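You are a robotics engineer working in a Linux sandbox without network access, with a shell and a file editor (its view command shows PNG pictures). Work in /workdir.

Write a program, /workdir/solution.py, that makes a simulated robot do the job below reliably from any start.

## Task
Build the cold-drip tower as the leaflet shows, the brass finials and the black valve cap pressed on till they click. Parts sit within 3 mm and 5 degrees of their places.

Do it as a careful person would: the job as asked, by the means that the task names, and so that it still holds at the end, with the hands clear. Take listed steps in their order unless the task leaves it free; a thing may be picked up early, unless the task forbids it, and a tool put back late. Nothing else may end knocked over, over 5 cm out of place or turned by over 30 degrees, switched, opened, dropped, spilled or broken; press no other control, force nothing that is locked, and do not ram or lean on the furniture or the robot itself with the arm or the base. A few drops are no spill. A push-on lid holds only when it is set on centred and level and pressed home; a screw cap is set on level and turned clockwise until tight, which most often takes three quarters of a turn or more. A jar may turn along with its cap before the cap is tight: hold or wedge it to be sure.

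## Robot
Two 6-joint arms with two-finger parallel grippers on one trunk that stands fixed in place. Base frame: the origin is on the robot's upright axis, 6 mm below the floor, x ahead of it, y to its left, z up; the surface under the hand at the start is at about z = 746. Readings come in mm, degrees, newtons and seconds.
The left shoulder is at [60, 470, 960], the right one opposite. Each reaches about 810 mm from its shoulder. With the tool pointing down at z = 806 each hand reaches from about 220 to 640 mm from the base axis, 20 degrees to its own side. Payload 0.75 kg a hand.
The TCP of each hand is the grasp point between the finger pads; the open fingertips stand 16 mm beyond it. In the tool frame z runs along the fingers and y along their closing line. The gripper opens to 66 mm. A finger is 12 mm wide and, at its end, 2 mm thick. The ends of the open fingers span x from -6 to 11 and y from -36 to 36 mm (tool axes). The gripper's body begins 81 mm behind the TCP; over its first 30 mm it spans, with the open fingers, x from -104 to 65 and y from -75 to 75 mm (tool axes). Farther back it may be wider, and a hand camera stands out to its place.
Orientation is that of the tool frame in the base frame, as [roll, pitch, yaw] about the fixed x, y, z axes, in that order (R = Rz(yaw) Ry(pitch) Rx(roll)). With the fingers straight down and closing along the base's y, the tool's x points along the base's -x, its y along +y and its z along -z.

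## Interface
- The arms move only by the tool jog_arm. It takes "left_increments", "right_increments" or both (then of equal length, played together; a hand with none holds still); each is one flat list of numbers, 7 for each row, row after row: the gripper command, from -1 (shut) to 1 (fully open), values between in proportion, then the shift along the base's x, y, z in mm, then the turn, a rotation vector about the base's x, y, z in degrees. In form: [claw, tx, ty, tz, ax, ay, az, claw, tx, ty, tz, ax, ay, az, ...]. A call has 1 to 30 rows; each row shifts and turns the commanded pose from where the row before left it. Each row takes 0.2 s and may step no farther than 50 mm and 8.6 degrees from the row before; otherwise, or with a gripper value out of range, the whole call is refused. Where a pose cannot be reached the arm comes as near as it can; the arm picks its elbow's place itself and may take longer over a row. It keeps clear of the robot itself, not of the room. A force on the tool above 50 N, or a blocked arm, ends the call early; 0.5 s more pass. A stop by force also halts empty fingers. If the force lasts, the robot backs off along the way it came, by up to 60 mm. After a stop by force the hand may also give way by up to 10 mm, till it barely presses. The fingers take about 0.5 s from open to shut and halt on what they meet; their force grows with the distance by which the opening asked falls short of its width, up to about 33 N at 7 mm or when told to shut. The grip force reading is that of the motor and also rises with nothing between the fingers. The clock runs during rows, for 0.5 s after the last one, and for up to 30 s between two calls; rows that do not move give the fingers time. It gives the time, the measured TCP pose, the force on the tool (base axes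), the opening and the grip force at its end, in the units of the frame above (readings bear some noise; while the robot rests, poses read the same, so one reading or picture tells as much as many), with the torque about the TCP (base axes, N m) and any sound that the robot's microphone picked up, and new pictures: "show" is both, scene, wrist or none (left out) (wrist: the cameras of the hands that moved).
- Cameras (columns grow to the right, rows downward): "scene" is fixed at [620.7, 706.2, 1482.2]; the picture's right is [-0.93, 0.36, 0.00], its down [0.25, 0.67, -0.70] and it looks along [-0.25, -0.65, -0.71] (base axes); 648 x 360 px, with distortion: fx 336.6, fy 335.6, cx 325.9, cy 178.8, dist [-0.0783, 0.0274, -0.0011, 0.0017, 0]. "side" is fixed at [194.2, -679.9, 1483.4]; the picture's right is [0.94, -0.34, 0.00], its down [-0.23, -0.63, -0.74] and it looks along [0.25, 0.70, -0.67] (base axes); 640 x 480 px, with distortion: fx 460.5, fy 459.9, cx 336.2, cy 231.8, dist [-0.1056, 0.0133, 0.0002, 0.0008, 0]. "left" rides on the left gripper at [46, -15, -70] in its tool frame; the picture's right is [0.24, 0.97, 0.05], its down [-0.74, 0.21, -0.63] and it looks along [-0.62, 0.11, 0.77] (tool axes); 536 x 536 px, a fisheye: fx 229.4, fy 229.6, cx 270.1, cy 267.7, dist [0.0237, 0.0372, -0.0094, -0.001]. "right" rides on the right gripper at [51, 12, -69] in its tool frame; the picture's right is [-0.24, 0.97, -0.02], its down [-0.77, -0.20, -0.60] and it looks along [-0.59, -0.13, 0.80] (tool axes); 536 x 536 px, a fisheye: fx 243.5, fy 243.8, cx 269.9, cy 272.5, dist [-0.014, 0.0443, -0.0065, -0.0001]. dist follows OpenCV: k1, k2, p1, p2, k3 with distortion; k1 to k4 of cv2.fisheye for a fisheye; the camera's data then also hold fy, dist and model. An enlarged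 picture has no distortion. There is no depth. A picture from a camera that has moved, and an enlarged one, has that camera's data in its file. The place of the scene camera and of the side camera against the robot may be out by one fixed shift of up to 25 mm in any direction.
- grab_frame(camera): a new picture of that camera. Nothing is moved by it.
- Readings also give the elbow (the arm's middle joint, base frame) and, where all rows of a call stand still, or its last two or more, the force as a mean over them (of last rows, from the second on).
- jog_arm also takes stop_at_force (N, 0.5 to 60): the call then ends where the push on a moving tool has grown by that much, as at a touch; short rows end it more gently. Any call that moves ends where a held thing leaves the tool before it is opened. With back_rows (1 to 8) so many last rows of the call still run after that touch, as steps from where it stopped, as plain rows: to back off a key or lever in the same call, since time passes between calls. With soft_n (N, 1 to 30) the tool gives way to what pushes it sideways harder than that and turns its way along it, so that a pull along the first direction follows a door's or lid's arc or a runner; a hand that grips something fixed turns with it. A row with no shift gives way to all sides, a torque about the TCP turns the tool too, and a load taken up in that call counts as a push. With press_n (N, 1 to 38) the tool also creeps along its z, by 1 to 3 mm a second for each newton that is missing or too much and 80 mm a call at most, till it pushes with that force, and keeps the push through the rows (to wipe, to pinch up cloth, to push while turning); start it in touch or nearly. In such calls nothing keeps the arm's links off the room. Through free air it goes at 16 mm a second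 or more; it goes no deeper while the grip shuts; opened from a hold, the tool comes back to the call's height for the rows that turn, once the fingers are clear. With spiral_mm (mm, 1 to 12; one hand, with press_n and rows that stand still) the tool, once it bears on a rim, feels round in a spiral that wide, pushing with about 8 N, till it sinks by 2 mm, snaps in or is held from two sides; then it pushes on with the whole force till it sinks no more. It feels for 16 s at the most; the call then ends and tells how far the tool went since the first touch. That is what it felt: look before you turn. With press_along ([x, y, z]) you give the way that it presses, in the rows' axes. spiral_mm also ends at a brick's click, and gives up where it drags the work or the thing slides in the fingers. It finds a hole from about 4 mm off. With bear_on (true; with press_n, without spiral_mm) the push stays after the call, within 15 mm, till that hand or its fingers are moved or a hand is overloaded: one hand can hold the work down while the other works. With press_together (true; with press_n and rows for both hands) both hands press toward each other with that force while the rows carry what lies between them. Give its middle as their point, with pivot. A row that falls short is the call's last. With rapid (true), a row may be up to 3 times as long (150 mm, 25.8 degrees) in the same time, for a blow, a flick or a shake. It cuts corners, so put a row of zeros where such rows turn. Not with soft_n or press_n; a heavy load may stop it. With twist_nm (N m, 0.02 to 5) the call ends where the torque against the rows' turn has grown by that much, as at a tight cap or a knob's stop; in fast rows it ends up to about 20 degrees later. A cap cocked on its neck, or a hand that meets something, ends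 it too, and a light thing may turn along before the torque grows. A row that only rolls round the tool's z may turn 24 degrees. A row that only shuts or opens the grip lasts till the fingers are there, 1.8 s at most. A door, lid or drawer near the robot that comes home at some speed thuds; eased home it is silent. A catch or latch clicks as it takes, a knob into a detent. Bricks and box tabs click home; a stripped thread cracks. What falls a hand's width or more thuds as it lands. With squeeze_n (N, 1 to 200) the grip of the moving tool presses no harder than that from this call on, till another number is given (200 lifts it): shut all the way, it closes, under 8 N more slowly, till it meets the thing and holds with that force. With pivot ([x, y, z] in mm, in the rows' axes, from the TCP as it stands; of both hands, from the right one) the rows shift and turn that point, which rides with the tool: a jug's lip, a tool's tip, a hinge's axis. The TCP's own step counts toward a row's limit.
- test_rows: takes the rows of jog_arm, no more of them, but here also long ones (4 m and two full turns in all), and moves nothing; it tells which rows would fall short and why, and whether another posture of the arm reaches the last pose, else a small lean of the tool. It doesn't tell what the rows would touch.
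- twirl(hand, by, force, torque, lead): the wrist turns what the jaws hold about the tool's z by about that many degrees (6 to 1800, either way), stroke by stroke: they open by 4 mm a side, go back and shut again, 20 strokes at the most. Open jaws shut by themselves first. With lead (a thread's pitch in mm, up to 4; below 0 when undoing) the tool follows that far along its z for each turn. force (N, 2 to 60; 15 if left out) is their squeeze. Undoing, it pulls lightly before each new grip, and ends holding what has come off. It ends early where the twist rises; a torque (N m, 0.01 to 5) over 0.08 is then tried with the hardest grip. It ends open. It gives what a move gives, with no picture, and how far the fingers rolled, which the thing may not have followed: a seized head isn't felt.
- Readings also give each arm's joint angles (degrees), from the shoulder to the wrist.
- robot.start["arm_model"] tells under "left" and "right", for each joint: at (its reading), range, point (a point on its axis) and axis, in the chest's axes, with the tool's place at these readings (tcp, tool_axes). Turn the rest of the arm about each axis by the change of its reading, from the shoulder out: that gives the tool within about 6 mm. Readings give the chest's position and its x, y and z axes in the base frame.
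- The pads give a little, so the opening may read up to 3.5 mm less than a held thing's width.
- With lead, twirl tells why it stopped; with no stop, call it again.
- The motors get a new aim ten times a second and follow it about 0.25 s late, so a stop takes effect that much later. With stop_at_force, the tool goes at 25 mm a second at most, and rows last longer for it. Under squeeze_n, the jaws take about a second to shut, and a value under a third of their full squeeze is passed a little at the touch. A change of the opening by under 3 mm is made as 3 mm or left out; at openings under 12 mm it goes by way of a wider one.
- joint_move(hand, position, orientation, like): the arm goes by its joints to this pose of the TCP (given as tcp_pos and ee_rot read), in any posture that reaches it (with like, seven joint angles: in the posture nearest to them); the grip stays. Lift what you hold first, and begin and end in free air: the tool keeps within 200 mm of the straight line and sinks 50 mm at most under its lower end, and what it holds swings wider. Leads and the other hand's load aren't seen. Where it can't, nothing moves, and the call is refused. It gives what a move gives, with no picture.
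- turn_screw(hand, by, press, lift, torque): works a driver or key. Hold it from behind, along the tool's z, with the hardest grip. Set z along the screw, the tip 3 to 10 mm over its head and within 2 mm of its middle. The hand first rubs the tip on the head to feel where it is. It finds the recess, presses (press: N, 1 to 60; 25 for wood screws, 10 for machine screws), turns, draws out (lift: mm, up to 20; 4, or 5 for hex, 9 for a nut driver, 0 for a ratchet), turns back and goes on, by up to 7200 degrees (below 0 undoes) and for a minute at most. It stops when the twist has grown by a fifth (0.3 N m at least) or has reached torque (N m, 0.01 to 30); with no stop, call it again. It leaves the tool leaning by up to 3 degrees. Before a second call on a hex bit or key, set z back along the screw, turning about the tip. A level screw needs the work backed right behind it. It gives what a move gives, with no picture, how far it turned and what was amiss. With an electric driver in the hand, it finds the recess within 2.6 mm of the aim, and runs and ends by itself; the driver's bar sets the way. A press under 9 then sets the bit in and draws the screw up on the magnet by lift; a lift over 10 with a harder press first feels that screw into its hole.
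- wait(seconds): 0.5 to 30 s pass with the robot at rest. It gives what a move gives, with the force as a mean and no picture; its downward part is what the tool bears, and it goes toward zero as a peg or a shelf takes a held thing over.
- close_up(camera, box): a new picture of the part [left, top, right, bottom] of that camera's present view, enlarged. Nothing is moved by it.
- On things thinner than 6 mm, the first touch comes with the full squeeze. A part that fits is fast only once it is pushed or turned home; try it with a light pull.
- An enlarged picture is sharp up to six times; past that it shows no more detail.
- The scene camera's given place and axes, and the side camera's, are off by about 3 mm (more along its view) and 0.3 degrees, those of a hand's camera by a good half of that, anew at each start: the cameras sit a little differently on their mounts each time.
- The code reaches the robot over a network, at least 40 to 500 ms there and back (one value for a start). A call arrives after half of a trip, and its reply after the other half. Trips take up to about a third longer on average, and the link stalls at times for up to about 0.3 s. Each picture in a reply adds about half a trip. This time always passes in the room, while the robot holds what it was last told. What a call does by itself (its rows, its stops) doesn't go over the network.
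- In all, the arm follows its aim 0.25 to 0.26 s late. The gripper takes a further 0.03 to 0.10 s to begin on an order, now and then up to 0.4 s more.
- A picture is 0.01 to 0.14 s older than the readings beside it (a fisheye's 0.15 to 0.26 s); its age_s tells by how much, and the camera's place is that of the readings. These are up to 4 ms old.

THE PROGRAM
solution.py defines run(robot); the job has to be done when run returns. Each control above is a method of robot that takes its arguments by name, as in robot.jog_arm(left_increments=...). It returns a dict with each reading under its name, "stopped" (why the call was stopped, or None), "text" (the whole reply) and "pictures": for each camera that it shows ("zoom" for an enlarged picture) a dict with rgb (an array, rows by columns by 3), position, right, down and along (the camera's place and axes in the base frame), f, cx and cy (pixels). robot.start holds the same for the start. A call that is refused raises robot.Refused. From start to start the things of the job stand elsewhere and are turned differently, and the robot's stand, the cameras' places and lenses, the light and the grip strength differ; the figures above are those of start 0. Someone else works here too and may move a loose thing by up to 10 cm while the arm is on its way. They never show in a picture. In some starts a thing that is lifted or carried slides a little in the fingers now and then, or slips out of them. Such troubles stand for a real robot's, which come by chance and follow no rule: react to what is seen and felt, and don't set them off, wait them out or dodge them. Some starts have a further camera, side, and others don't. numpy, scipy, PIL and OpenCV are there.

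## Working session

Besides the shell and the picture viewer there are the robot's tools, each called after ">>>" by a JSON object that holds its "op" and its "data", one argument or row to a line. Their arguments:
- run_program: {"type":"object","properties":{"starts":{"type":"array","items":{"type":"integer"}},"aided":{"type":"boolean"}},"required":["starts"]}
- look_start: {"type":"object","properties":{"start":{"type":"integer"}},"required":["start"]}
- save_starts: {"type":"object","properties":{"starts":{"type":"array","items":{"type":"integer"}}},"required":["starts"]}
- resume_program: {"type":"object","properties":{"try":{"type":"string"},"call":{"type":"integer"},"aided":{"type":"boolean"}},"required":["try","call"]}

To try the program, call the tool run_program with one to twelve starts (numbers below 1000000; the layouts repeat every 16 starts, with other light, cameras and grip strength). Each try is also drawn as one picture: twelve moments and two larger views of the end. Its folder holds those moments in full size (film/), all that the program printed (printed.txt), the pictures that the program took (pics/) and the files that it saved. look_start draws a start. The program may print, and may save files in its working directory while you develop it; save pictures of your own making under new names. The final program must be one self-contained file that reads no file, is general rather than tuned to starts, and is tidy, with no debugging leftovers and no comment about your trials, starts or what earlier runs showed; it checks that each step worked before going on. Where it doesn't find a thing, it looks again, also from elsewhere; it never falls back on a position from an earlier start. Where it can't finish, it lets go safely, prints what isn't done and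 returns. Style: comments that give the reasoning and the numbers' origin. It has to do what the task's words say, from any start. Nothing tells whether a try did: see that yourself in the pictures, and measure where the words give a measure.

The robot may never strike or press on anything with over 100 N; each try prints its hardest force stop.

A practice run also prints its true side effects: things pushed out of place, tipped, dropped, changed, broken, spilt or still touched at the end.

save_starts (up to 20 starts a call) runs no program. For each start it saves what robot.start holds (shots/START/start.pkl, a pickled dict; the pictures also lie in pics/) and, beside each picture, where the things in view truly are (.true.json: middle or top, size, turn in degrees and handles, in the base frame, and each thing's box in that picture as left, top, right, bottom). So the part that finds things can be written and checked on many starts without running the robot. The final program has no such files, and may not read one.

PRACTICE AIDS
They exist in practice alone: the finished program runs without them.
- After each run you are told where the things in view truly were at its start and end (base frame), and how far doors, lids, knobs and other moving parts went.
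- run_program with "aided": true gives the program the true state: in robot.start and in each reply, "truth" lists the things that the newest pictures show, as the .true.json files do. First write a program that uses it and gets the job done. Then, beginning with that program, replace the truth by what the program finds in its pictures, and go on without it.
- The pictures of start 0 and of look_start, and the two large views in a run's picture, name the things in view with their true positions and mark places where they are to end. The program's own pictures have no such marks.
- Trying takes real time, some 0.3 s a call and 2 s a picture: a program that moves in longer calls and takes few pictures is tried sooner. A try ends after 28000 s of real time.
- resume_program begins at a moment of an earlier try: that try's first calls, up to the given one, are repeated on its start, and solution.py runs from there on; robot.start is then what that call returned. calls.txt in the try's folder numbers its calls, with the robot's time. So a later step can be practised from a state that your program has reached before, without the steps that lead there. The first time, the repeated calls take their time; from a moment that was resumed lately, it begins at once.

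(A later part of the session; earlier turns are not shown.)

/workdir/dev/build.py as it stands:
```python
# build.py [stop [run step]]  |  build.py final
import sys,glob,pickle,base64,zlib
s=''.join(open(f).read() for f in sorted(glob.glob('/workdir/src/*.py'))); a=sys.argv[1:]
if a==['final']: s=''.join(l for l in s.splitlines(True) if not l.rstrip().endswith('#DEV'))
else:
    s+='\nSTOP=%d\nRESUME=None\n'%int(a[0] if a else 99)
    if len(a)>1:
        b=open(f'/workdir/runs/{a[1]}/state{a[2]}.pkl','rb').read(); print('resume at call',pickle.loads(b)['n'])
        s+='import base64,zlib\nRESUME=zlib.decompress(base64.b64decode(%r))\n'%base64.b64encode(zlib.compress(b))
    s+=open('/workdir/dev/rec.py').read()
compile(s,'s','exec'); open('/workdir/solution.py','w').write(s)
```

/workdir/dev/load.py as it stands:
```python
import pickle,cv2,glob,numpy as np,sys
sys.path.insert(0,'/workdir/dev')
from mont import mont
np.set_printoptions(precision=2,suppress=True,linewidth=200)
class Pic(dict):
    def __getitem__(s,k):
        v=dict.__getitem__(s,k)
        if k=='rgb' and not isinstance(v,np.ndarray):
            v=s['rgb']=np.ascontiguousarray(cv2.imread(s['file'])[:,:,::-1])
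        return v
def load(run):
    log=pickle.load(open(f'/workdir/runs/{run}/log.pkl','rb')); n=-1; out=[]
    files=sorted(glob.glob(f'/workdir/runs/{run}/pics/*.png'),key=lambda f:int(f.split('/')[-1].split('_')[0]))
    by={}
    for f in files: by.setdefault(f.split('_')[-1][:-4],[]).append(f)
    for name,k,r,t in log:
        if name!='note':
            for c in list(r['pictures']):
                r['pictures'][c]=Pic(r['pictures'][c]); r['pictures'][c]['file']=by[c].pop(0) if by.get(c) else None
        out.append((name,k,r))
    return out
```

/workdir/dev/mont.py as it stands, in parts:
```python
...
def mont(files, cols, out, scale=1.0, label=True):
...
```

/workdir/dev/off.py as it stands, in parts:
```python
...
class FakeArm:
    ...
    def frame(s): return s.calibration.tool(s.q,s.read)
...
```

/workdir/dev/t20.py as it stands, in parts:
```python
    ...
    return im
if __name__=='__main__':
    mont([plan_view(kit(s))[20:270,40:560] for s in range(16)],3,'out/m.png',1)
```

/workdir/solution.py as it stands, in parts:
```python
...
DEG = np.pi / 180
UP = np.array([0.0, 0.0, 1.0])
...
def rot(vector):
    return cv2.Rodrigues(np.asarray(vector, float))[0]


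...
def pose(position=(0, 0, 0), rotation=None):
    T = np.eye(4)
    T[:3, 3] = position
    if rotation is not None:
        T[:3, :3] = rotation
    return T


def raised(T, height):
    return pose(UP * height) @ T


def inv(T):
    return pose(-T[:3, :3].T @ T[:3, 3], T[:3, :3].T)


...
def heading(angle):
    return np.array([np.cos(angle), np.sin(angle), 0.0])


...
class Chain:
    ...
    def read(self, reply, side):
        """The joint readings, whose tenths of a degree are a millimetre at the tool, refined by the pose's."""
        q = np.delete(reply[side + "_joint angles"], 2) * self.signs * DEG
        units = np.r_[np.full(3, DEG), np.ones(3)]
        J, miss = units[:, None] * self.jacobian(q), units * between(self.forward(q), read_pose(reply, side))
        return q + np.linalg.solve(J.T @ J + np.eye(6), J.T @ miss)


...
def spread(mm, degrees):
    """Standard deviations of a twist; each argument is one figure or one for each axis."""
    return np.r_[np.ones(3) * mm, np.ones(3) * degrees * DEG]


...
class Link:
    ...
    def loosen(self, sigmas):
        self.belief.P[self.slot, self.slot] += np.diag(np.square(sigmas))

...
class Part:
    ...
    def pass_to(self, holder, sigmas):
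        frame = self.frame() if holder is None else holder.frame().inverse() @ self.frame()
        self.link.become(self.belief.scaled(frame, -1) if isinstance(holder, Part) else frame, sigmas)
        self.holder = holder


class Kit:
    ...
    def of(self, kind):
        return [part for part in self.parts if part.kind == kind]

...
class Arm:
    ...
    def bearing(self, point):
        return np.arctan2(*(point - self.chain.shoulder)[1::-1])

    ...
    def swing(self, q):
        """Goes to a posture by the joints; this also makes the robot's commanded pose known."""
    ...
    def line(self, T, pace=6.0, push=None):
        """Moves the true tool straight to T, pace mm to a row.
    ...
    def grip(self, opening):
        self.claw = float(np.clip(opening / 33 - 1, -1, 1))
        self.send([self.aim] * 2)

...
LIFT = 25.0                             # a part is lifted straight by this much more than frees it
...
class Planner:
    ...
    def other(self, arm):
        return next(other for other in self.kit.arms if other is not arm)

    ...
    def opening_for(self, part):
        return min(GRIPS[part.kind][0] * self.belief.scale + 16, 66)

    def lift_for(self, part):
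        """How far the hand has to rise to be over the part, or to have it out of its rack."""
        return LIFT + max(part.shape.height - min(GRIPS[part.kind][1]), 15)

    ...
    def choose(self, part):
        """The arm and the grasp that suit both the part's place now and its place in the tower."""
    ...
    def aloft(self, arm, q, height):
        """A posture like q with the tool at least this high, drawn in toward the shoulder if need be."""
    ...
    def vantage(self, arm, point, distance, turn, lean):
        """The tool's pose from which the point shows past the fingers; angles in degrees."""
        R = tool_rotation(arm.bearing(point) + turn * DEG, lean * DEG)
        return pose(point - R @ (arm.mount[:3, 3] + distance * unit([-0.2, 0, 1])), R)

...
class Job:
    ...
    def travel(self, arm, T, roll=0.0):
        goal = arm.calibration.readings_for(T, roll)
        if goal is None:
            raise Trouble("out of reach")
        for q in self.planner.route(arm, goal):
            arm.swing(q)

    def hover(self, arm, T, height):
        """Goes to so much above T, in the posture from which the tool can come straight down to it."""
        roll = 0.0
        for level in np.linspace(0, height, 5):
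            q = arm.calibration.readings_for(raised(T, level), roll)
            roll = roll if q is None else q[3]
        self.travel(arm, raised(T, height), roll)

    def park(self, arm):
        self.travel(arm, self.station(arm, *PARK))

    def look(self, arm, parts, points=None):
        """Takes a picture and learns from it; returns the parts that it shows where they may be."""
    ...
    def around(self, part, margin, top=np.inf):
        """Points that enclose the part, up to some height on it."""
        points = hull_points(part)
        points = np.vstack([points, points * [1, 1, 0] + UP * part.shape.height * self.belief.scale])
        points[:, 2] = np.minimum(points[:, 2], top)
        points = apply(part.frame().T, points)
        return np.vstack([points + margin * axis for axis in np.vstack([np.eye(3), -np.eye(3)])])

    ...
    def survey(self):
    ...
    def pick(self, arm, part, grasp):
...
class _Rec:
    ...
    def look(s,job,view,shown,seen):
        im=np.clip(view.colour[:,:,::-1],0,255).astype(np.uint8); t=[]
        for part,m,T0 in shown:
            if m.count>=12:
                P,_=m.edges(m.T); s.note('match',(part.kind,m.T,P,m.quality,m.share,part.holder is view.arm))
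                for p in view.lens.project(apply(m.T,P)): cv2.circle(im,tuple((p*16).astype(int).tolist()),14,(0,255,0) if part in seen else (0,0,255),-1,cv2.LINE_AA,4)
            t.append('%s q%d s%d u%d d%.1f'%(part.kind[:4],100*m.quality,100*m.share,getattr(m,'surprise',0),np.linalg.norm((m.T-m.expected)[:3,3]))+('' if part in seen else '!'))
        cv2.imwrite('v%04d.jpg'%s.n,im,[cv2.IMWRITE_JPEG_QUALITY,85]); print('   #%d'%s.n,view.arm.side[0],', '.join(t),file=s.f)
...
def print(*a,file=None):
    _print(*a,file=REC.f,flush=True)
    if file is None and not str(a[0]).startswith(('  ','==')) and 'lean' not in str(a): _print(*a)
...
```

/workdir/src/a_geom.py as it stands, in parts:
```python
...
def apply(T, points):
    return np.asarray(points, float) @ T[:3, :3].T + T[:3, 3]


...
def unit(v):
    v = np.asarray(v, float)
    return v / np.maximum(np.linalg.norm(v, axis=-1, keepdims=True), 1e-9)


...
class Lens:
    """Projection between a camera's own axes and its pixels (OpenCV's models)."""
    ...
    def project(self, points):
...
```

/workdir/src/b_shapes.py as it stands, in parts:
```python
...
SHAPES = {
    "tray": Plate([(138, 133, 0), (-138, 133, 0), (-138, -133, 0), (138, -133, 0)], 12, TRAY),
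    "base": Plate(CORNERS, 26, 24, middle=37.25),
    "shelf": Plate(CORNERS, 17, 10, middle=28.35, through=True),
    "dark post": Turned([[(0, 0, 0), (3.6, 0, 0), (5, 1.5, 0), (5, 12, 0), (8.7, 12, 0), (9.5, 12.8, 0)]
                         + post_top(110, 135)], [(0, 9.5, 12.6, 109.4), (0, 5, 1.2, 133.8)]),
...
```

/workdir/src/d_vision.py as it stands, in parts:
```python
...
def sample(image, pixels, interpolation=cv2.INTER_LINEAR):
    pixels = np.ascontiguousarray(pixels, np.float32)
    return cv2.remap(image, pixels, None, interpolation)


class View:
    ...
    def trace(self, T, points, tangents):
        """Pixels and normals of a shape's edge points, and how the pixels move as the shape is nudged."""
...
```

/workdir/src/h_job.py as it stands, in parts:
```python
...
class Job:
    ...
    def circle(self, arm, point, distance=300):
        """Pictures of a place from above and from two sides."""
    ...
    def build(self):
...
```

View /workdir/out/m.png

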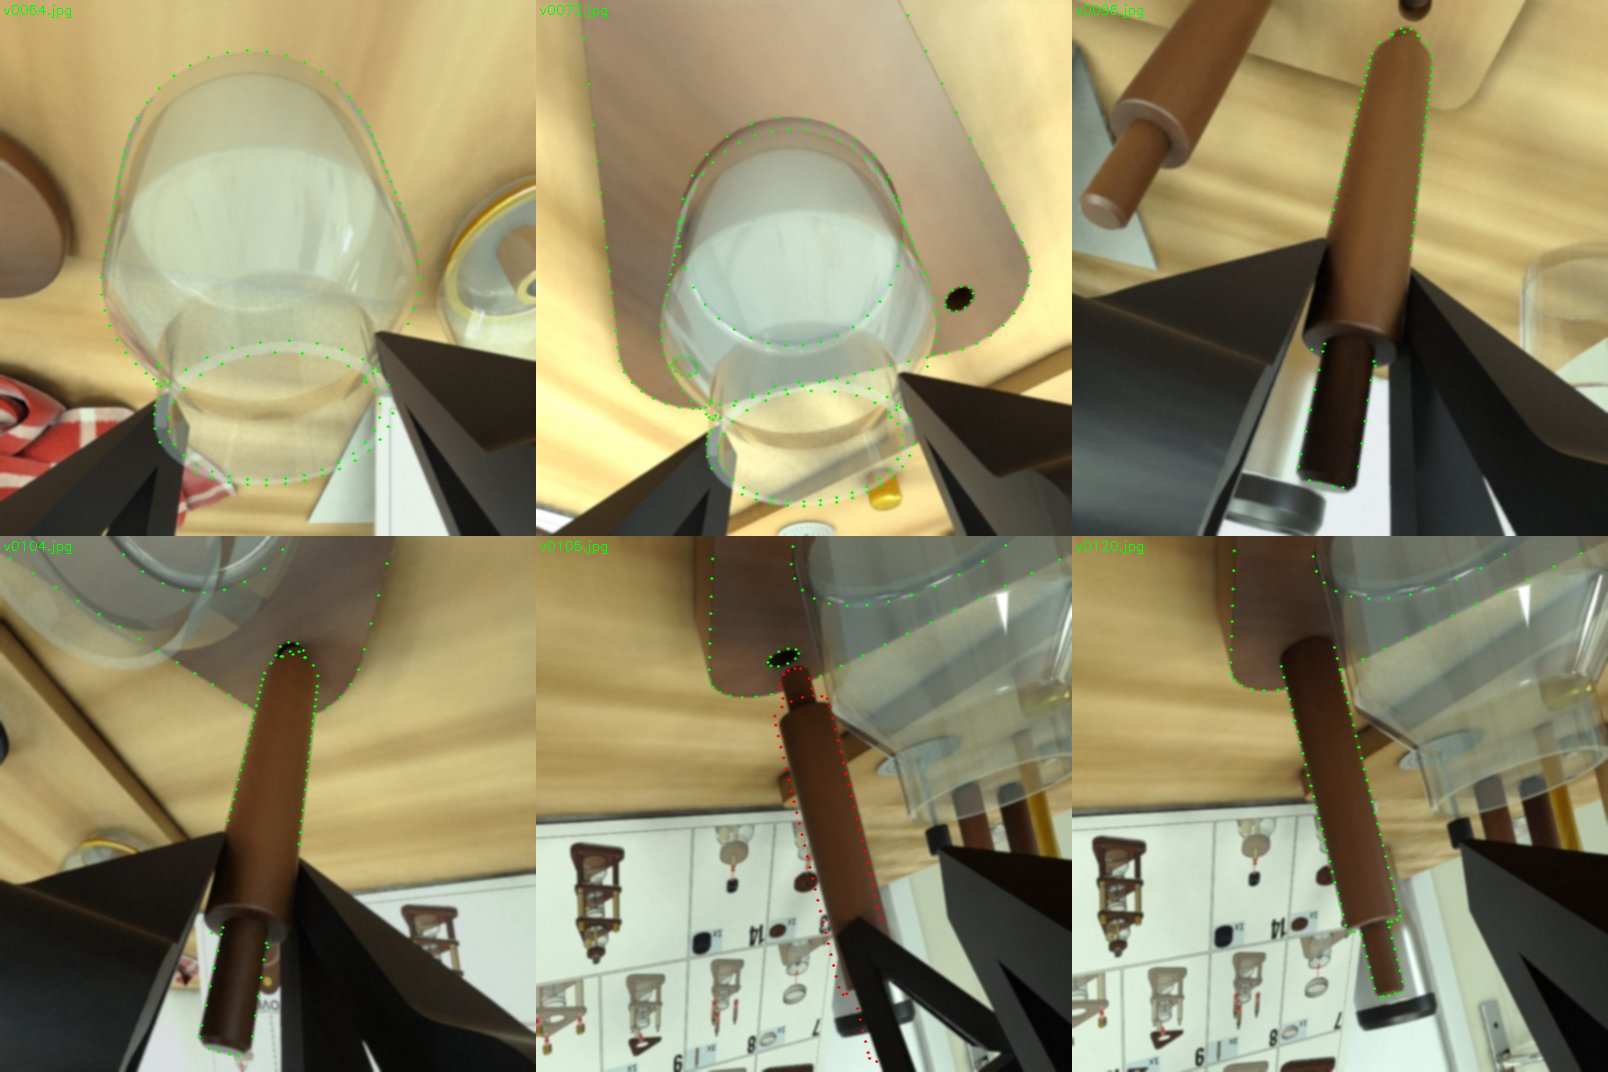

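```bash
cd /workdir
cd runs/012_start10; sed -n '/== step 5/,/== step 7/p' trace.txt; grep -v '#' trace.txt | sed -n '/== step 2/,/== step 5/p' | grep -v 'grasp\|opening\|==' | tr '\n' ';' | tr -s ' '; ls v01[89]* v02[01]*| tr '\n' ' '
```

```text
== step 5 call 192
shelf left lean 25 cost 0.4
   #197 l shel q73 s91 u0 d1.3
   #200 l shel q73 s84 u1 d0.3
  at grasp [-0.4 -0.3 -0.3  0.  -0.2 -0.1]
  opening 22.6 of 23.3
   #205 l shel q78 s55 u0 d1.0
   #208 l dark q0 s0 u0 d0.0!, dark q0 s0 u0 d0.0!, dark q0 s0 u0 d0.0!, shel q48 s55 u12 d0.9
   #209 r dark q61 s73 u4 d1.8, dark q16 s88 u1 d1.2!, dark q71 s50 u3 d1.3, shel q31 s96 u6 d0.7!
  miss [-4.5 -3.4 27.7] tilt [-0.9  0.6]
   #212 l dark q0 s0 u0 d0.0!, dark q0 s0 u0 d0.0!, dark q0 s0 u0 d0.0!, shel q47 s55 u1 d0.1
   #213 r dark q58 s50 u1 d0.4, dark q17 s75 u1 d1.2!, dark q71 s48 u1 d0.3, shel q35 s96 u8 d0.6
  miss [-0.3 -0.1  6.5] tilt [-0.3  0.2]
  near [-0.5  0.3  2.6]
  down [ 0.4 -0.5 20.8] [ 0.7 -1.4  2.5]
  down [ 1.6 -1.6 15. ] [ 0.3 -0.7  4.7]
  in [1.2 0.6 0.3] [ 0.8 -1.2  4. ]
   #218 r dark q15 s33 u0 d0.0!, dark q8 s65 u1 d0.9!, dark q12 s24 u0 d0.1!, shel q10 s84 u0 d0.4!
  seated [1.2 0.6 0.3]
   #222 r dark q70 s34 u4 d1.1, dark q11 s61 u0 d0.5!, dark q79 s30 u5 d1.1, shel q7 s92 u0 d0.3!
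   #223 l dark q0 s13 u0 d0.0!, dark q3 s19 u0 d0.3!, dark q0 s13 u0 d0.0!, shel q12 s81 u0 d0.9!
  left at [0. 0. 0. 0. 0. 0.]
== step 6 call 223
cylinder right lean 30 cost 0.6
   #228 r cyli q54 s100 u1 d1.5
   #230 r cyli q52 s100 u0 d0.2
  at grasp [-1.3 -0.1  0.1 -0.  -0.2 -0. ]
  opening 56.5 of 59.1
   #235 r cyli q47 s97 u1 d1.7
  route shortfall 1 [32. 28.]
   #239 r shel q8 s61 u0 d1.0!, cyli q48 s97 u1 d0.5
   #240 l shel q11 s81 u5 d4.0!, cyli q37 s82 u2 d1.6
  miss [ 0.9 -0.4 30. ] tilt [0.3 0.6]
   #243 r shel q13 s65 u5 d6.1!, cyli q46 s97 u0 d0.0
   #244 l shel q15 s71 u6 d5.1!, cyli q38 s82 u0 d0.2
  miss [-0.5  0.3  8. ] tilt [ 0.1 -0.3]
  near [-0.1 -0.9  3.1]
  near [-0.6 -0.4  2.1]
  near [0.6 0.3 2.9]
  down [-0.2 -0.7  7. ] [1.1 1.1 0.8]
  in [ 2.  -0.2  0. ] [1.8 1.5 3.8]
   #252 l shel q20 s50 u6 d3.0!, cyli q46 s73 u0 d0.5
  seated [ 2.5 -0.4  0. ]
   #256 l shel q30 s52 u24 d2.9!, cyli q8 s88 u0 d0.3!
   #257 r shel q13 s61 u8 d8.0!, cyli q16 s84 u8 d6.0!
  left at [0. 0. 0. 0. 0. 0.]
== step 7 call 257
dark post left lean 30 cost 1.5; miss [-3. -1.3 29.4] tilt [ 0.1 -0. ]; miss [2.8 0.4 7.4] tilt [-0.4 -0. ]; near [1.3 1. 2.5]; near [-1. 0.3 3.3]; near [ 1.3 -0.2 3.5]; near [-1.4 0.1 2.4]; down [-0.7 0.1 7.1] [-0.5 0.5 1.4]; in [-0.3 -0.1 -2. ] [ 1.1 -1.2 5. ]; seated [ 1.2 1.6 -2.8]; left at [ 2.1 2.6 -3. -1. 1. 0. ];dark post left lean 30 cost 1.0; miss [-0.3 -0.5 28.4] tilt [ 0.3 -0.1]; miss [ 1.2 -0.7 6.5] tilt [-0.3 -0.1]; near [ 0.3 -1.7 3.6]; near [-1.1 0.2 2.9]; near [-1.5 -0. 3.1]; near [0.9 0.7 3.8]; down [ 0.7 -4.9 13.9] [-1.9 1.9 7.9]; in [ 5.8 -8.2 13.3] [-1.4 0.1 14.4]; seated [ 5.7 -8.2 13.3]; left at [ 0.2 0.3 2.8 -0. 0.3 0. ];dark post left lean 30 cost 1.2; miss [-0.3 -0.7 30.1] tilt [ 0.1 -0.2]; miss [1.7 0.9 8.3] tilt [-0.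 -0.1]; near [-1. -0.6 1.3]; near [-1. 2.5 1.7]; near [ 0.6 -0.5 4.4]; near [-0.1 -0.6 1.9]; down [ 0.1 -0.5 8.3] [-0.6 0.2 1.3]; in [-1.3 1.6 -1.4] [-1.6 1.9 4. ]; seated [ 0.6 0.6 -3.5]; left at [ 0.3 -0.2 -2.9 -0. 0.1 0. ];v0187.jpg v0191.jpg v0192.jpg v0197.jpg v0200.jpg v0205.jpg v0208.jpg v0209.jpg v0212.jpg v0213.jpg v0218.jpg 
```

```bash
cd /workdir && cat > dev/x_show.py <<'EOF'

def _show(robot):
    J=Job(robot); J.survey(); K=J.kit; P=J.planner; s=J.belief.scale
    for kind in ('dark post','pale post','finial','stem','sieve','carafe','cylinder','dish','tank','lid','cap','shelf','shelf2'):
        part=K.of(kind.rstrip('2'))[kind.endswith('2')]
        if not part.found: continue
        try:
            K.base.link.anchor,keep=pose([400,0,K.base.link.anchor[2,3]]),K.base.link.anchor; K.base.found=False
            arm,grasp,_=P.choose(part); K.base.link.anchor=keep; K.base.found=True
            h=P.other(arm); J.park(h); print(kind); J.pick(arm,part,grasp); home=raised(arm.frame().T,-LIFT-15)
            J.look(arm,[part],J.around(part,8))
            c=np.array([380,0,990.]); mid=UP*part.shape.height*s/2
            for i,tilt in enumerate((0,40,-40,0)):
                W=pose(c-mid)@inv(part.link.T); a=arm.bearing(c)-np.arctan2(-W[0,1],W[1,1])-(i==3)*arm.outward*40*DEG
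                X=pose(c,rot(heading(h.bearing(c)+np.pi/2)*tilt*DEG)@rot(UP*a))@pose(-mid)
                J.travel(arm,X@inv(part.link.T))
                if i==0: J.travel(h,P.vantage(h,c,235,0,78))
                robot.wait(seconds=0.5); x,Pk=J.belief.x.copy(),J.belief.P.copy(); part.link.loosen(spread(2,(2,2,0)))
                J.look(h,[part],J.around(part,8)); J.belief.x,J.belief.P=x,Pk
            J.park(h); J.hover(arm,home,50); arm.line(raised(home,15),3); arm.line(home,2); arm.grip(P.opening_for(part)); arm.held=None; part.pass_to(None,spread(1,0))
            arm.line(raised(arm.frame().T,P.lift_for(part)+10)); arm.grip(66)
        except Trouble as e:
            print(kind,e); arm.held=None; part.found=False; arm.grip(66)
            arm.swing(P.aloft(arm,arm.q,1080)); J.park(arm)
_run=_show
EOF
python3 dev/build.py; cat dev/x_show.py >> solution.py
cat > dev/t22.py <<'EOF'
exec(open('/workdir/dev/off.py').read())
np.set_printoptions(precision=2,sign=' ',floatmode='fixed')
L=[r for n,k,r in load(sys.argv[1]) if n=='note' and k in('line','swing')]
for r in L[int(sys.argv[2]):int(sys.argv[3])]:
    if len(r)==4: print('swing',r[0],(r[1]/DEG).round().astype(int),'err',(r[3]-r[1])/DEG); continue
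    side,before,wanted,a0,aim,q,ways,pace,push,f=r
    print('want',(wanted-before)/DEG,'miss',(q-wanted)/DEG,'lag',(q-aim)/DEG,push or '')
EOF
python3 dev/t22.py 012_start3 62 84
```

```text
want [ 0.05  0.25  1.36  0.25 -1.89  0.00] miss [ 0.02 -0.02 -0.44  0.07  0.11  0.19] lag [-0.15  0.43  0.04 -0.36  0.45 -0.03] 
want [ 0.00 -0.55 -0.28  0.00  1.18 -0.20] miss [ 0.06 -0.28  0.42  0.16 -0.80 -0.03] lag [-0.09  2.40  0.87 -0.19 -0.27  0.36] 
want [-0.08  0.85  0.30 -0.23 -0.48  0.00] miss [ 0.00  0.00  0.10 -0.26 -0.08 -0.19] lag [ 0.15  0.43  0.26  0.06  0.33  0.17] 
want [ 0.00 -0.57 -0.82  0.24  1.36  0.21] miss [-0.02 -0.17  0.09  0.29  0.03 -0.00] lag [ 0.13  2.33  0.80 -0.09  0.02 -0.23] 
want [ 0.00  0.73  0.63 -0.27 -1.32  0.00] miss [-0.05 -0.10 -0.01 -0.35  0.03  0.30] lag [ 0.07  0.33  0.21 -0.19  0.40  0.08] 
want [ 0.07 -0.46 -0.71  0.33  1.26 -0.31] miss [ 0.06 -0.11  0.10 -0.15  0.22 -0.01] lag [-0.10  2.28  0.86 -0.35  0.24  0.37] 
want [-0.06  1.19  1.17  0.18 -2.57  0.00] miss [-0.04  0.08 -0.19  0.16  0.16 -0.27] lag [ 0.11  0.45  0.02 -0.13  0.55  0.09] (0, 0)
want [ 0.04  0.46  0.69 -0.14 -1.20  0.21] miss [ 0.04  0.30 -0.07 -0.19 -0.17  0.40] lag [-0.08  0.38  0.04 -0.26  0.11  0.18] (0, 2)
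want [  0.00  -4.74 -10.50   0.00  15.26   0.13] miss [-0.03 -0.21  0.24  0.37 -0.06  0.08] lag [-0.13  2.10  1.06  0.14  0.08 -0.15] 
swing right [ 73  13 137  48 -29 -26] err [-0.10 -0.25 -0.04 -0.05  0.33  0.22]
swing left [-21  38  58  -3  64   2] err [ 0.39  0.01 -0.03 -0.03  0.11  0.10]
want [-0.21  0.20  1.93  0.48 -2.40 -0.19] miss [ 0.05  0.02  0.05  0.00  0.11  0.06] lag [ 0.17  0.41  0.02 -0.29  0.66  0.28] 
want [ -0.13   3.53   7.23   0.10 -11.29  -0.14] miss [ 0.04 -0.01  0.33  0.21 -0.59 -0.31] lag [ 0.20  0.40  0.34 -0.08  0.06 -0.03] 
want [ 0.00  0.46  0.08 -0.22 -0.24  0.31] miss [-0.06  0.03  0.07 -0.06 -0.08  0.05] lag [ 0.15  0.43  0.39  0.23  0.01 -0.17] 
want [ 0.00 -2.64 -3.13  0.00  5.80  0.00] miss [-0.01  0.00  0.08  0.08  0.03 -0.41] lag [ 0.14  2.31  0.91  0.10 -0.02  0.02] 
swing left [-21  37  39  -3  85   2] err [-0.06  0.06 -0.26  0.26  0.26 -0.13]
swing left [-59  18  69  -3  73   2] err [-0.29 -0.15  0.18  0.18 -0.32 -0.22]
swing left [-59  24  90  -2  47   2] err [-0.07 -0.11  0.30 -0.15 -0.53  0.04]
want [ 0.01  1.19  1.83  0.53 -2.92 -0.14] miss [ 0.03  0.08 -0.11 -0.01 -0.02  0.11] lag [ 0.15  0.40 -0.14 -0.30  0.53  0.33] 
want [ 0.00  0.26  0.39  0.00 -0.60 -0.12] miss [ 0.00 -0.10  0.18 -0.00 -0.12  0.13] lag [ 0.16  0.30  0.04 -0.30  0.41  0.46] 
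want [-0.05  0.59 -0.04  0.00 -0.48 -0.19] miss [-0.05 -0.22  0.09  0.39 -0.37 -0.14] lag [ 0.10  0.13  0.92  0.09  0.10  0.26] 
want [ 0.05 -0.57 -0.69 -0.40  1.76  0.17] miss [ 0.12 -0.11  0.11 -0.62 -0.22  0.42] lag [-0.00  1.91  1.03 -0.33 -0.27  0.20] 
```

>>> {"op": "run_program", "data": {
  "starts": [4,28],
  "aided": true
}}

```text
start 4: the program ran to its end; ended at 770 s after 425 calls; force stops 0; side effects: tower shelf was dropped, not set down; picture: runs/013_start4/film.png
truly, at the start (base frame, mm): drip tower base middle [591.0, -47.0, 755.0], turned -106.0 degrees; dark post middle [681.0, 353.0, 817.0], turned 53.0 degrees; pale post middle [600.0, 359.0, 819.0], turned -22.0 degrees; dark post middle [678.0, 296.0, 817.0], turned -66.0 degrees; pale post middle [592.0, 310.0, 819.0], turned -46.0 degrees; dark post middle [675.0, 239.0, 817.0], turned 58.0 degrees; pale post middle [606.0, 255.0, 819.0], turned 66.0 degrees; tower shelf middle [457.0, 292.0, 776.0], turned -154.0 degrees; tower shelf middle [399.0, -352.0, 776.0], turned 22.0 degrees; drip carafe middle [589.0, -205.0, 799.0], turned 143.0 degrees; grounds cylinder middle [469.0, -210.0, 795.0], turned 94.0 degrees; drip sieve middle [671.0, 132.0, 788.0], turned -81.0 degrees; shower dish middle [373.0, -173.0, 768.0], turned -165.0 degrees; water tank middle [591.0, -313.0, 803.0], turned 45.0 degrees; valve stem middle [600.0, 197.0, 805.0], turned -133.0 degrees; tank lid middle [598.0, -413.0, 767.0], turned 115.0 degrees
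truly, at the end (base frame, mm): drip tower base middle [591.0, -47.0, 755.0], turned -106.0 degrees; dark post middle [681.0, 353.0, 817.0], turned 53.0 degrees; pale post middle [601.0, 361.0, 819.0], turned -22.0 degrees; dark post middle [678.0, 296.0, 817.0], turned -66.0 degrees; pale post middle [592.0, 310.0, 819.0], turned -46.0 degrees; dark post middle [675.0, 239.0, 817.0], turned 58.0 degrees; pale post middle [606.0, 255.0, 819.0], turned 66.0 degrees; tower shelf middle [371.0, -69.0, 747.0], turned -164.0 degrees; tower shelf middle [402.0, -352.0, 776.0], turned 21.0 degrees; drip carafe middle [542.0, -154.0, 799.0], turned 115.0 degrees; grounds cylinder middle [470.0, -209.0, 795.0], turned 94.0 degrees; drip sieve middle [670.0, 129.0, 788.0], turned -81.0 degrees; shower dish middle [375.0, -171.0, 768.0], turned -165.0 degrees; water tank middle [590.0, -315.0, 803.0], turned 45.0 degrees; valve stem middle [599.0, 197.0, 805.0], turned -133.0 degrees; tank lid middle [598.0, -414.0, 767.0], turned 114.0 degrees
missing [] scale 1.033
dark post
pale post
finial
stem
sieve
carafe
carafe it is not where it was
cylinder
dish
tank
lid
cap
shelf
shelf out of reach
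shelf2
shelf2 it found no way there; nothing moved
real 887 s, in calls 820 s, cpu 67, calls 425

start 28: the program ran to its end; ended at 652 s after 324 calls; force stops 0; side effects: tower tank is still touched; tower lid was dropped, not set down; picture: runs/013_start28/film.png
truly, at the start (base frame, mm): drip tower base middle [522.0, -82.0, 752.0], turned -8.0 degrees; dark post middle [611.0, 282.0, 812.0], turned 110.0 degrees; pale post middle [566.0, 285.0, 814.0], turned 111.0 degrees; dark post middle [611.0, 227.0, 812.0], turned -89.0 degrees; pale post middle [532.0, 236.0, 814.0], turned 22.0 degrees; dark post middle [611.0, 172.0, 812.0], turned 46.0 degrees; pale post middle [565.0, 152.0, 814.0], turned 84.0 degrees; tower shelf middle [436.0, 234.0, 773.0], turned -88.0 degrees; tower shelf middle [361.0, -442.0, 773.0], turned -132.0 degrees; drip carafe middle [572.0, -270.0, 795.0], turned -107.0 degrees; grounds cylinder middle [440.0, -280.0, 791.0], turned -33.0 degrees; drip sieve middle [595.0, 97.0, 784.0], turned 37.0 degrees; shower dish middle [310.0, -246.0, 765.0], turned -26.0 degrees; water tank middle [532.0, -406.0, 798.0], turned 61.0 degrees; valve stem middle [541.0, 127.0, 801.0], turned -114.0 degrees; tank lid middle [549.0, -487.0, 764.0], turned -165.0 degrees
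truly, at the end (base frame, mm): drip tower base middle [523.0, -82.0, 752.0], turned -8.0 degrees; dark post middle [611.0, 282.0, 812.0], turned 110.0 degrees; pale post middle [566.0, 286.0, 814.0], turned 113.0 degrees; dark post middle [703.0, 193.0, 754.0], turned 48.0 degrees; pale post middle [532.0, 236.0, 814.0], turned 22.0 degrees; dark post middle [611.0, 172.0, 812.0], turned 46.0 degrees; pale post middle [565.0, 152.0, 814.0], turned 84.0 degrees; tower shelf middle [436.0, 234.0, 773.0], turned -88.0 degrees; tower shelf middle [361.0, -442.0, 773.0], turned -132.0 degrees; drip carafe middle [576.0, -268.0, 795.0], turned -108.0 degrees; grounds cylinder middle [439.0, -281.0, 791.0], turned -33.0 degrees; drip sieve middle [599.0, 93.0, 784.0], turned 41.0 degrees; shower dish middle [480.0, -5.0, 749.0], turned -41.0 degrees; water tank middle [125.0, 51.0, 181.0], turned 133.0 degrees; valve stem middle [541.0, 129.0, 801.0], turned -114.0 degrees; tank lid middle [547.0, -488.0, 764.0], turned -165.0 degrees
missing [] scale 1.001
dark post
dark post stopped (left hand): the held thing left the tool; the commanded pose is now the measured one
pale post
finial
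stem
sieve
carafe
cylinder
dish
dish it found no way there; nothing moved
tank
tank it found no way there; nothing moved
lid
lid it found no way there; nothing moved
real 805 s, in calls 745 s, cpu 57, calls 324
```

```bash
cd /workdir/runs/013_start4; grep -v grasp trace.txt | sed 's/ u[0-9]* d[0-9.]*//; s/   #//' | tr '\n' ';' | cut -c1-2600; echo; sed -n 1,9p ../013_start28/trace.txt; sed -n 36,48p ../013_start28/calls.txt | cut -c1-150
```

```text
missing [] scale 1.033;dark post;42 l dark q70 s98;45 l dark q69 s97;  opening 18.0 of 19.6;50 l dark q73 s87;  route shortfall 1 [29. 50.];56 r dark q71 s75;59 r dark q78 s82;62 r dark q79 s78;65 r dark q70 s85;  route shortfall 0 [50. 37.];pale post;77 l pale q78 s100;80 l pale q78 s100;  opening 18.3 of 19.6;85 l pale q83 s84;  route shortfall 2 [25. 50.];90 r pale q70 s80;93 r pale q71 s78;98 r pale q70 s79;101 r pale q72 s84;  route shortfall 2 [50. 26.];finial;116 l fini q76 s100;119 l fini q76 s100;  opening 20.7 of 21.7;124 l fini q85 s69;128 r fini q87 s68;131 r fini q85 s73;134 r fini q89 s52;137 r fini q89 s72;stem;150 l stem q78 s93;153 l stem q75 s93;  opening 8.7 of 10.3;158 l stem q86 s85;162 r stem q81 s80;165 r stem q83 s82;168 r stem q91 s76;171 r stem q77 s79;sieve;182 l siev q72 s100;185 l siev q72 s100;  opening 11.7 of 13.4;190 l siev q65 s93;194 r siev q65 s92;197 r siev q72 s86;200 r siev q68 s80;203 r siev q66 s90;carafe;215 r cara q15 s100!;carafe it is not where it was;cylinder;222 r cyli q58 s100;224 r cyli q55 s100;  opening 56.1 of 56.8;229 r cyli q51 s100;233 l cyli q45 s82;236 l cyli q53 s93;239 l cyli q61 s74;242 l cyli q44 s91;dish;255 r dish q72 s100;257 r dish q71 s100;  opening 58.8 of 59.9;262 r dish q66 s94;266 l dish q56 s68;269 l dish q58 s91;272 l dish q62 s51;275 l dish q74 s73;tank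;288 r tank q41 s100;290 r tank q40 s100;  opening 54.6 of 55.8;295 r tank q43 s96;300 l tank q41 s83;303 l tank q43 s95;306 l tank q43 s84;309 l tank q41 s91;lid;  route shortfall 0 [34. 22.];323 r lid q66 s100;325 r lid q64 s100;  opening 58.8 of 59.9;330 r lid q60 s98;335 l lid q52 s69;338 l lid q67 s90;341 l lid q71 s65;344 l lid q74 s72;cap;356 r cap q74 s100;359 r cap q74 s100;  opening 23.7 of 24.4;364 r cap q79 s70;369 l cap q90 s61;372 l cap q82 s76;375 l cap q84 s39;378 l cap q91 s62;shelf;390 l shel q72 s95;393 l shel q72 s89;  opening 21.9 of 22.4;398 l shel q10 s52!;402 r shel q62 s92;405 r shel q11 s100!;shelf out of reach;shelf2;412 r shel q74 s71;415 r shel q70 s69;  opening 22.2 of 22.4;420 r shel q24 s49!;shelf2 it found no way there; nothing moved;real 887 s, in calls 820 s, cpu 67, calls 425;

missing [] scale 1.001
dark post
   #42 l dark q77 s100 u0 d0.7
   #45 l dark q77 s100 u3 d0.6
  at grasp [ 0.2  0.6 -0.4 -0.  -0.4  0.4]
  opening 18.0 of 19.0
   #50 l dark q77 s72 u1 d1.7
dark post stopped (left hand): the held thing left the tool; the commanded pose is now the measured one
pale post
36 60.6 s joint_move
37 61.1 s grab_frame
38 64.1 s joint_move
39 95.2 s joint_move
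40 97.6 s joint_move
41 99.3 s jog_arm
42 99.8 s close_up
43 102.1 s jog_arm
44 104.2 s jog_arm
45 104.7 s close_up
46 109.0 s jog_arm
47 111.1 s jog_arm
48 113.0 s jog_arm
```

```bash
cd /workdir; cat > dev/t23.py <<'EOF'
# rectified profile views: t23.py run n n n
exec(open('/workdir/dev/off.py').read())
def looks(run):
    out={}; n=-1
    for name,k,r in load(run):
        if name!='note': n+=1; pic=next(iter(r['pictures'].values()),None)
        elif k=='match': out.setdefault(n,[]).append((pic,)+r)
    return out
def rectify(pic,kind,T,px=600):
    sh=SHAPES[kind]; eye=inv(T)[:3,3]; u=unit(np.cross(UP,eye)); H=max(sh.height+12,2*sh.radius+8); k=px/H; W=2*sh.radius+12
    r,z=np.meshgrid(np.arange(int(W*k))/k-W/2,sh.height/2+H/2-np.arange(px)/k)
    im=sample(pic['rgb'],Lens(pic).project(apply(T,r[...,None]*u+z[...,None]*UP)),cv2.INTER_CUBIC)[:,:,::-1].copy()
    im=(255*(im/255.)**.75).astype(np.uint8)
    f=lambda r,z:(int((r+W/2)*k),int((sh.height/2+H/2-z)*k))
    for zz in range(0,int(sh.height)+5,5):
        cv2.line(im,f(-W/2,zz),f(-W/2+(3 if zz%10==0 else 1.5),zz),(0,0,255),1); cv2.circle(im,f(0,zz),1,(0,0,255),-1)
        if zz%10==0: cv2.putText(im,str(zz),f(-W/2,zz),0,.4,(0,0,255))
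    for prof,_ in sh.profiles: cv2.polylines(im,[np.array([f(a,b) for a,b,_ in prof])],False,(0,255,0),1)
    return im
if __name__=='__main__':
    rows=[]
    for row in ' '.join(sys.argv[1:]).split('/'):
        ims=[]
        for a in row.split():
            if '_' in a: Ls=looks(a); continue
            pic,kind,T=Ls[int(a)][-1][:3]; ims.append(rectify(pic,kind,T,700 if not rows else 420))
        rows.append(np.hstack(ims))
    w=max(r.shape[1] for r in rows); cv2.imwrite('out/m.png',np.vstack([np.pad(r,((0,0),(0,w-r.shape[1]),(0,0))) for r in rows]))
EOF
grep 'l cara' runs/013_start28/trace.txt; n=$(grep 'l cara' runs/013_start28/trace.txt | tail -1 | sed 's/ *#\([0-9]*\).*/\1/'); python3 dev/t23.py 013_start4 65 101 309 013_start28 $n / 013_start4 242 203 137 378
```

```text
   #207 l cara q49 s73 u4 d5.5
   #210 l cara q42 s87 u7 d6.7
   #213 l cara q40 s72 u4 d4.6
   #216 l cara q41 s87 u3 d4.7
```

View /workdir/out/m.png

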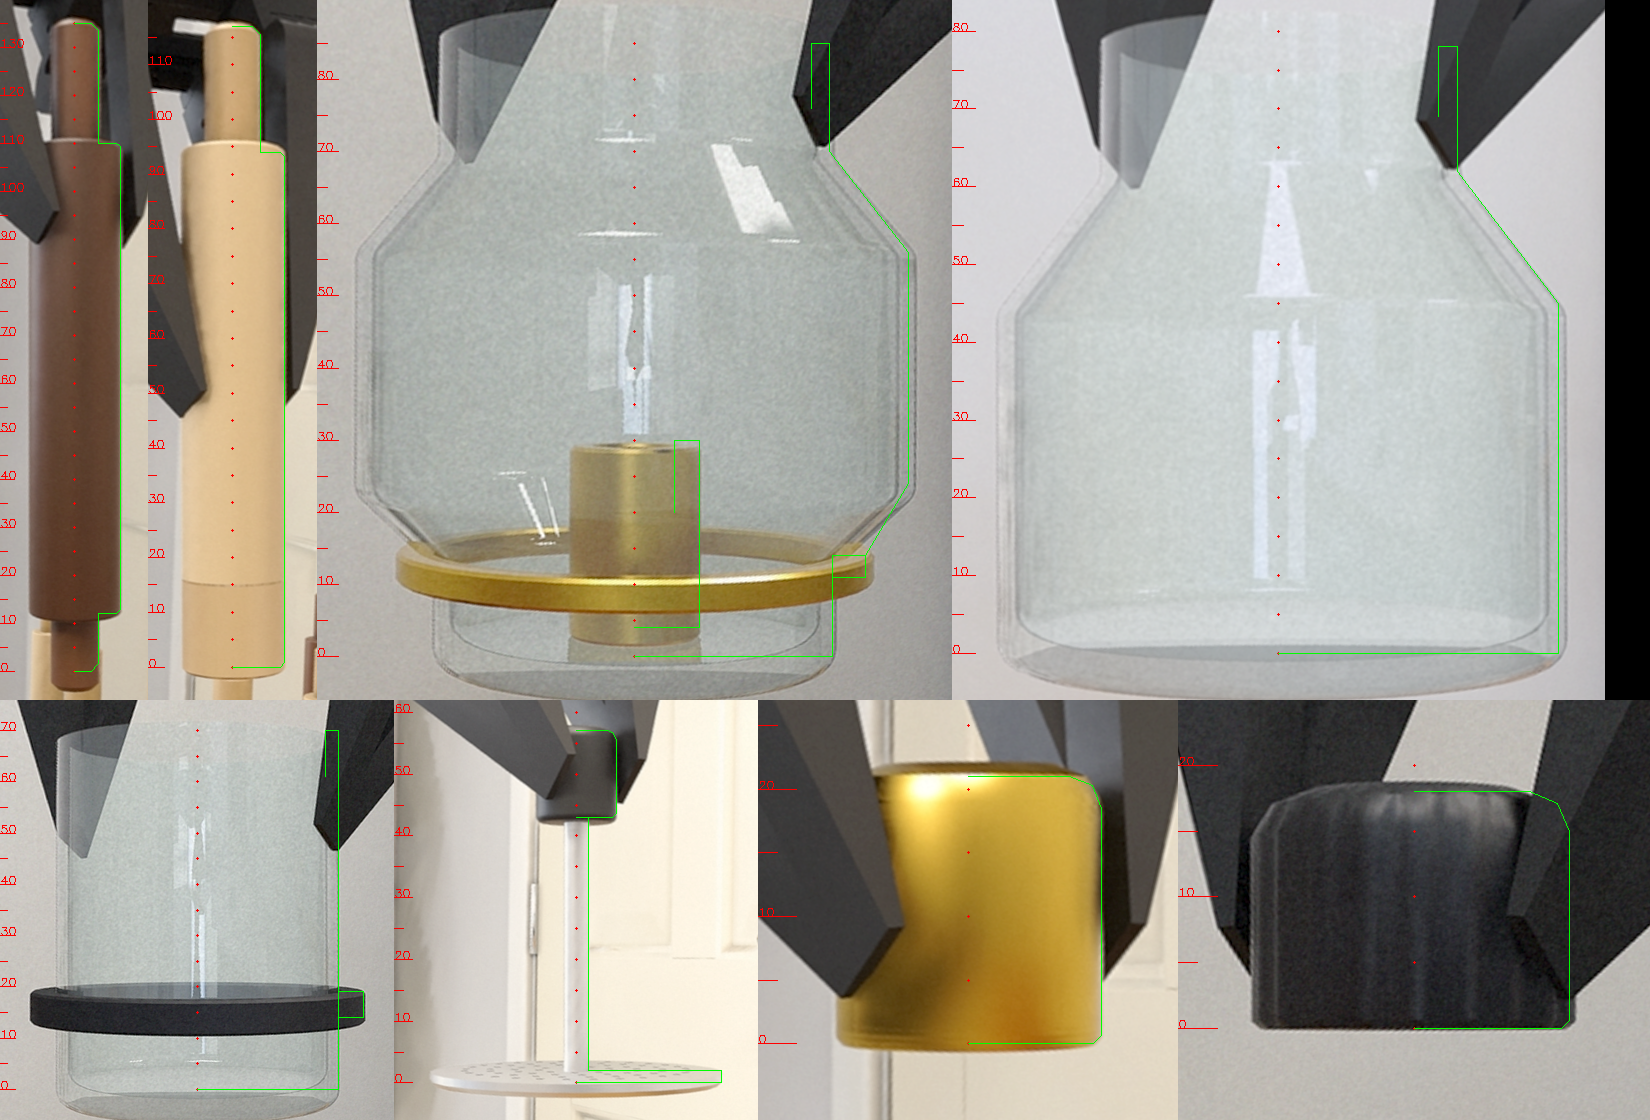

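```bash
cd /workdir; python3 - <<'EOF'
import sys; sys.argv=['x']; __name__='x'
exec(open('/workdir/dev/t23.py').read())
Ls=looks('013_start4')
mont([np.ascontiguousarray((255*(Ls[n][-1][0]['rgb'][:,:,::-1]/255.)**.7).astype(np.uint8)) for n in (98,134,375,303,306,275,269,272,344,338,341,398,402,420,236)],5,'out/m.png',.6)
EOF
```

```text
(no output)
```

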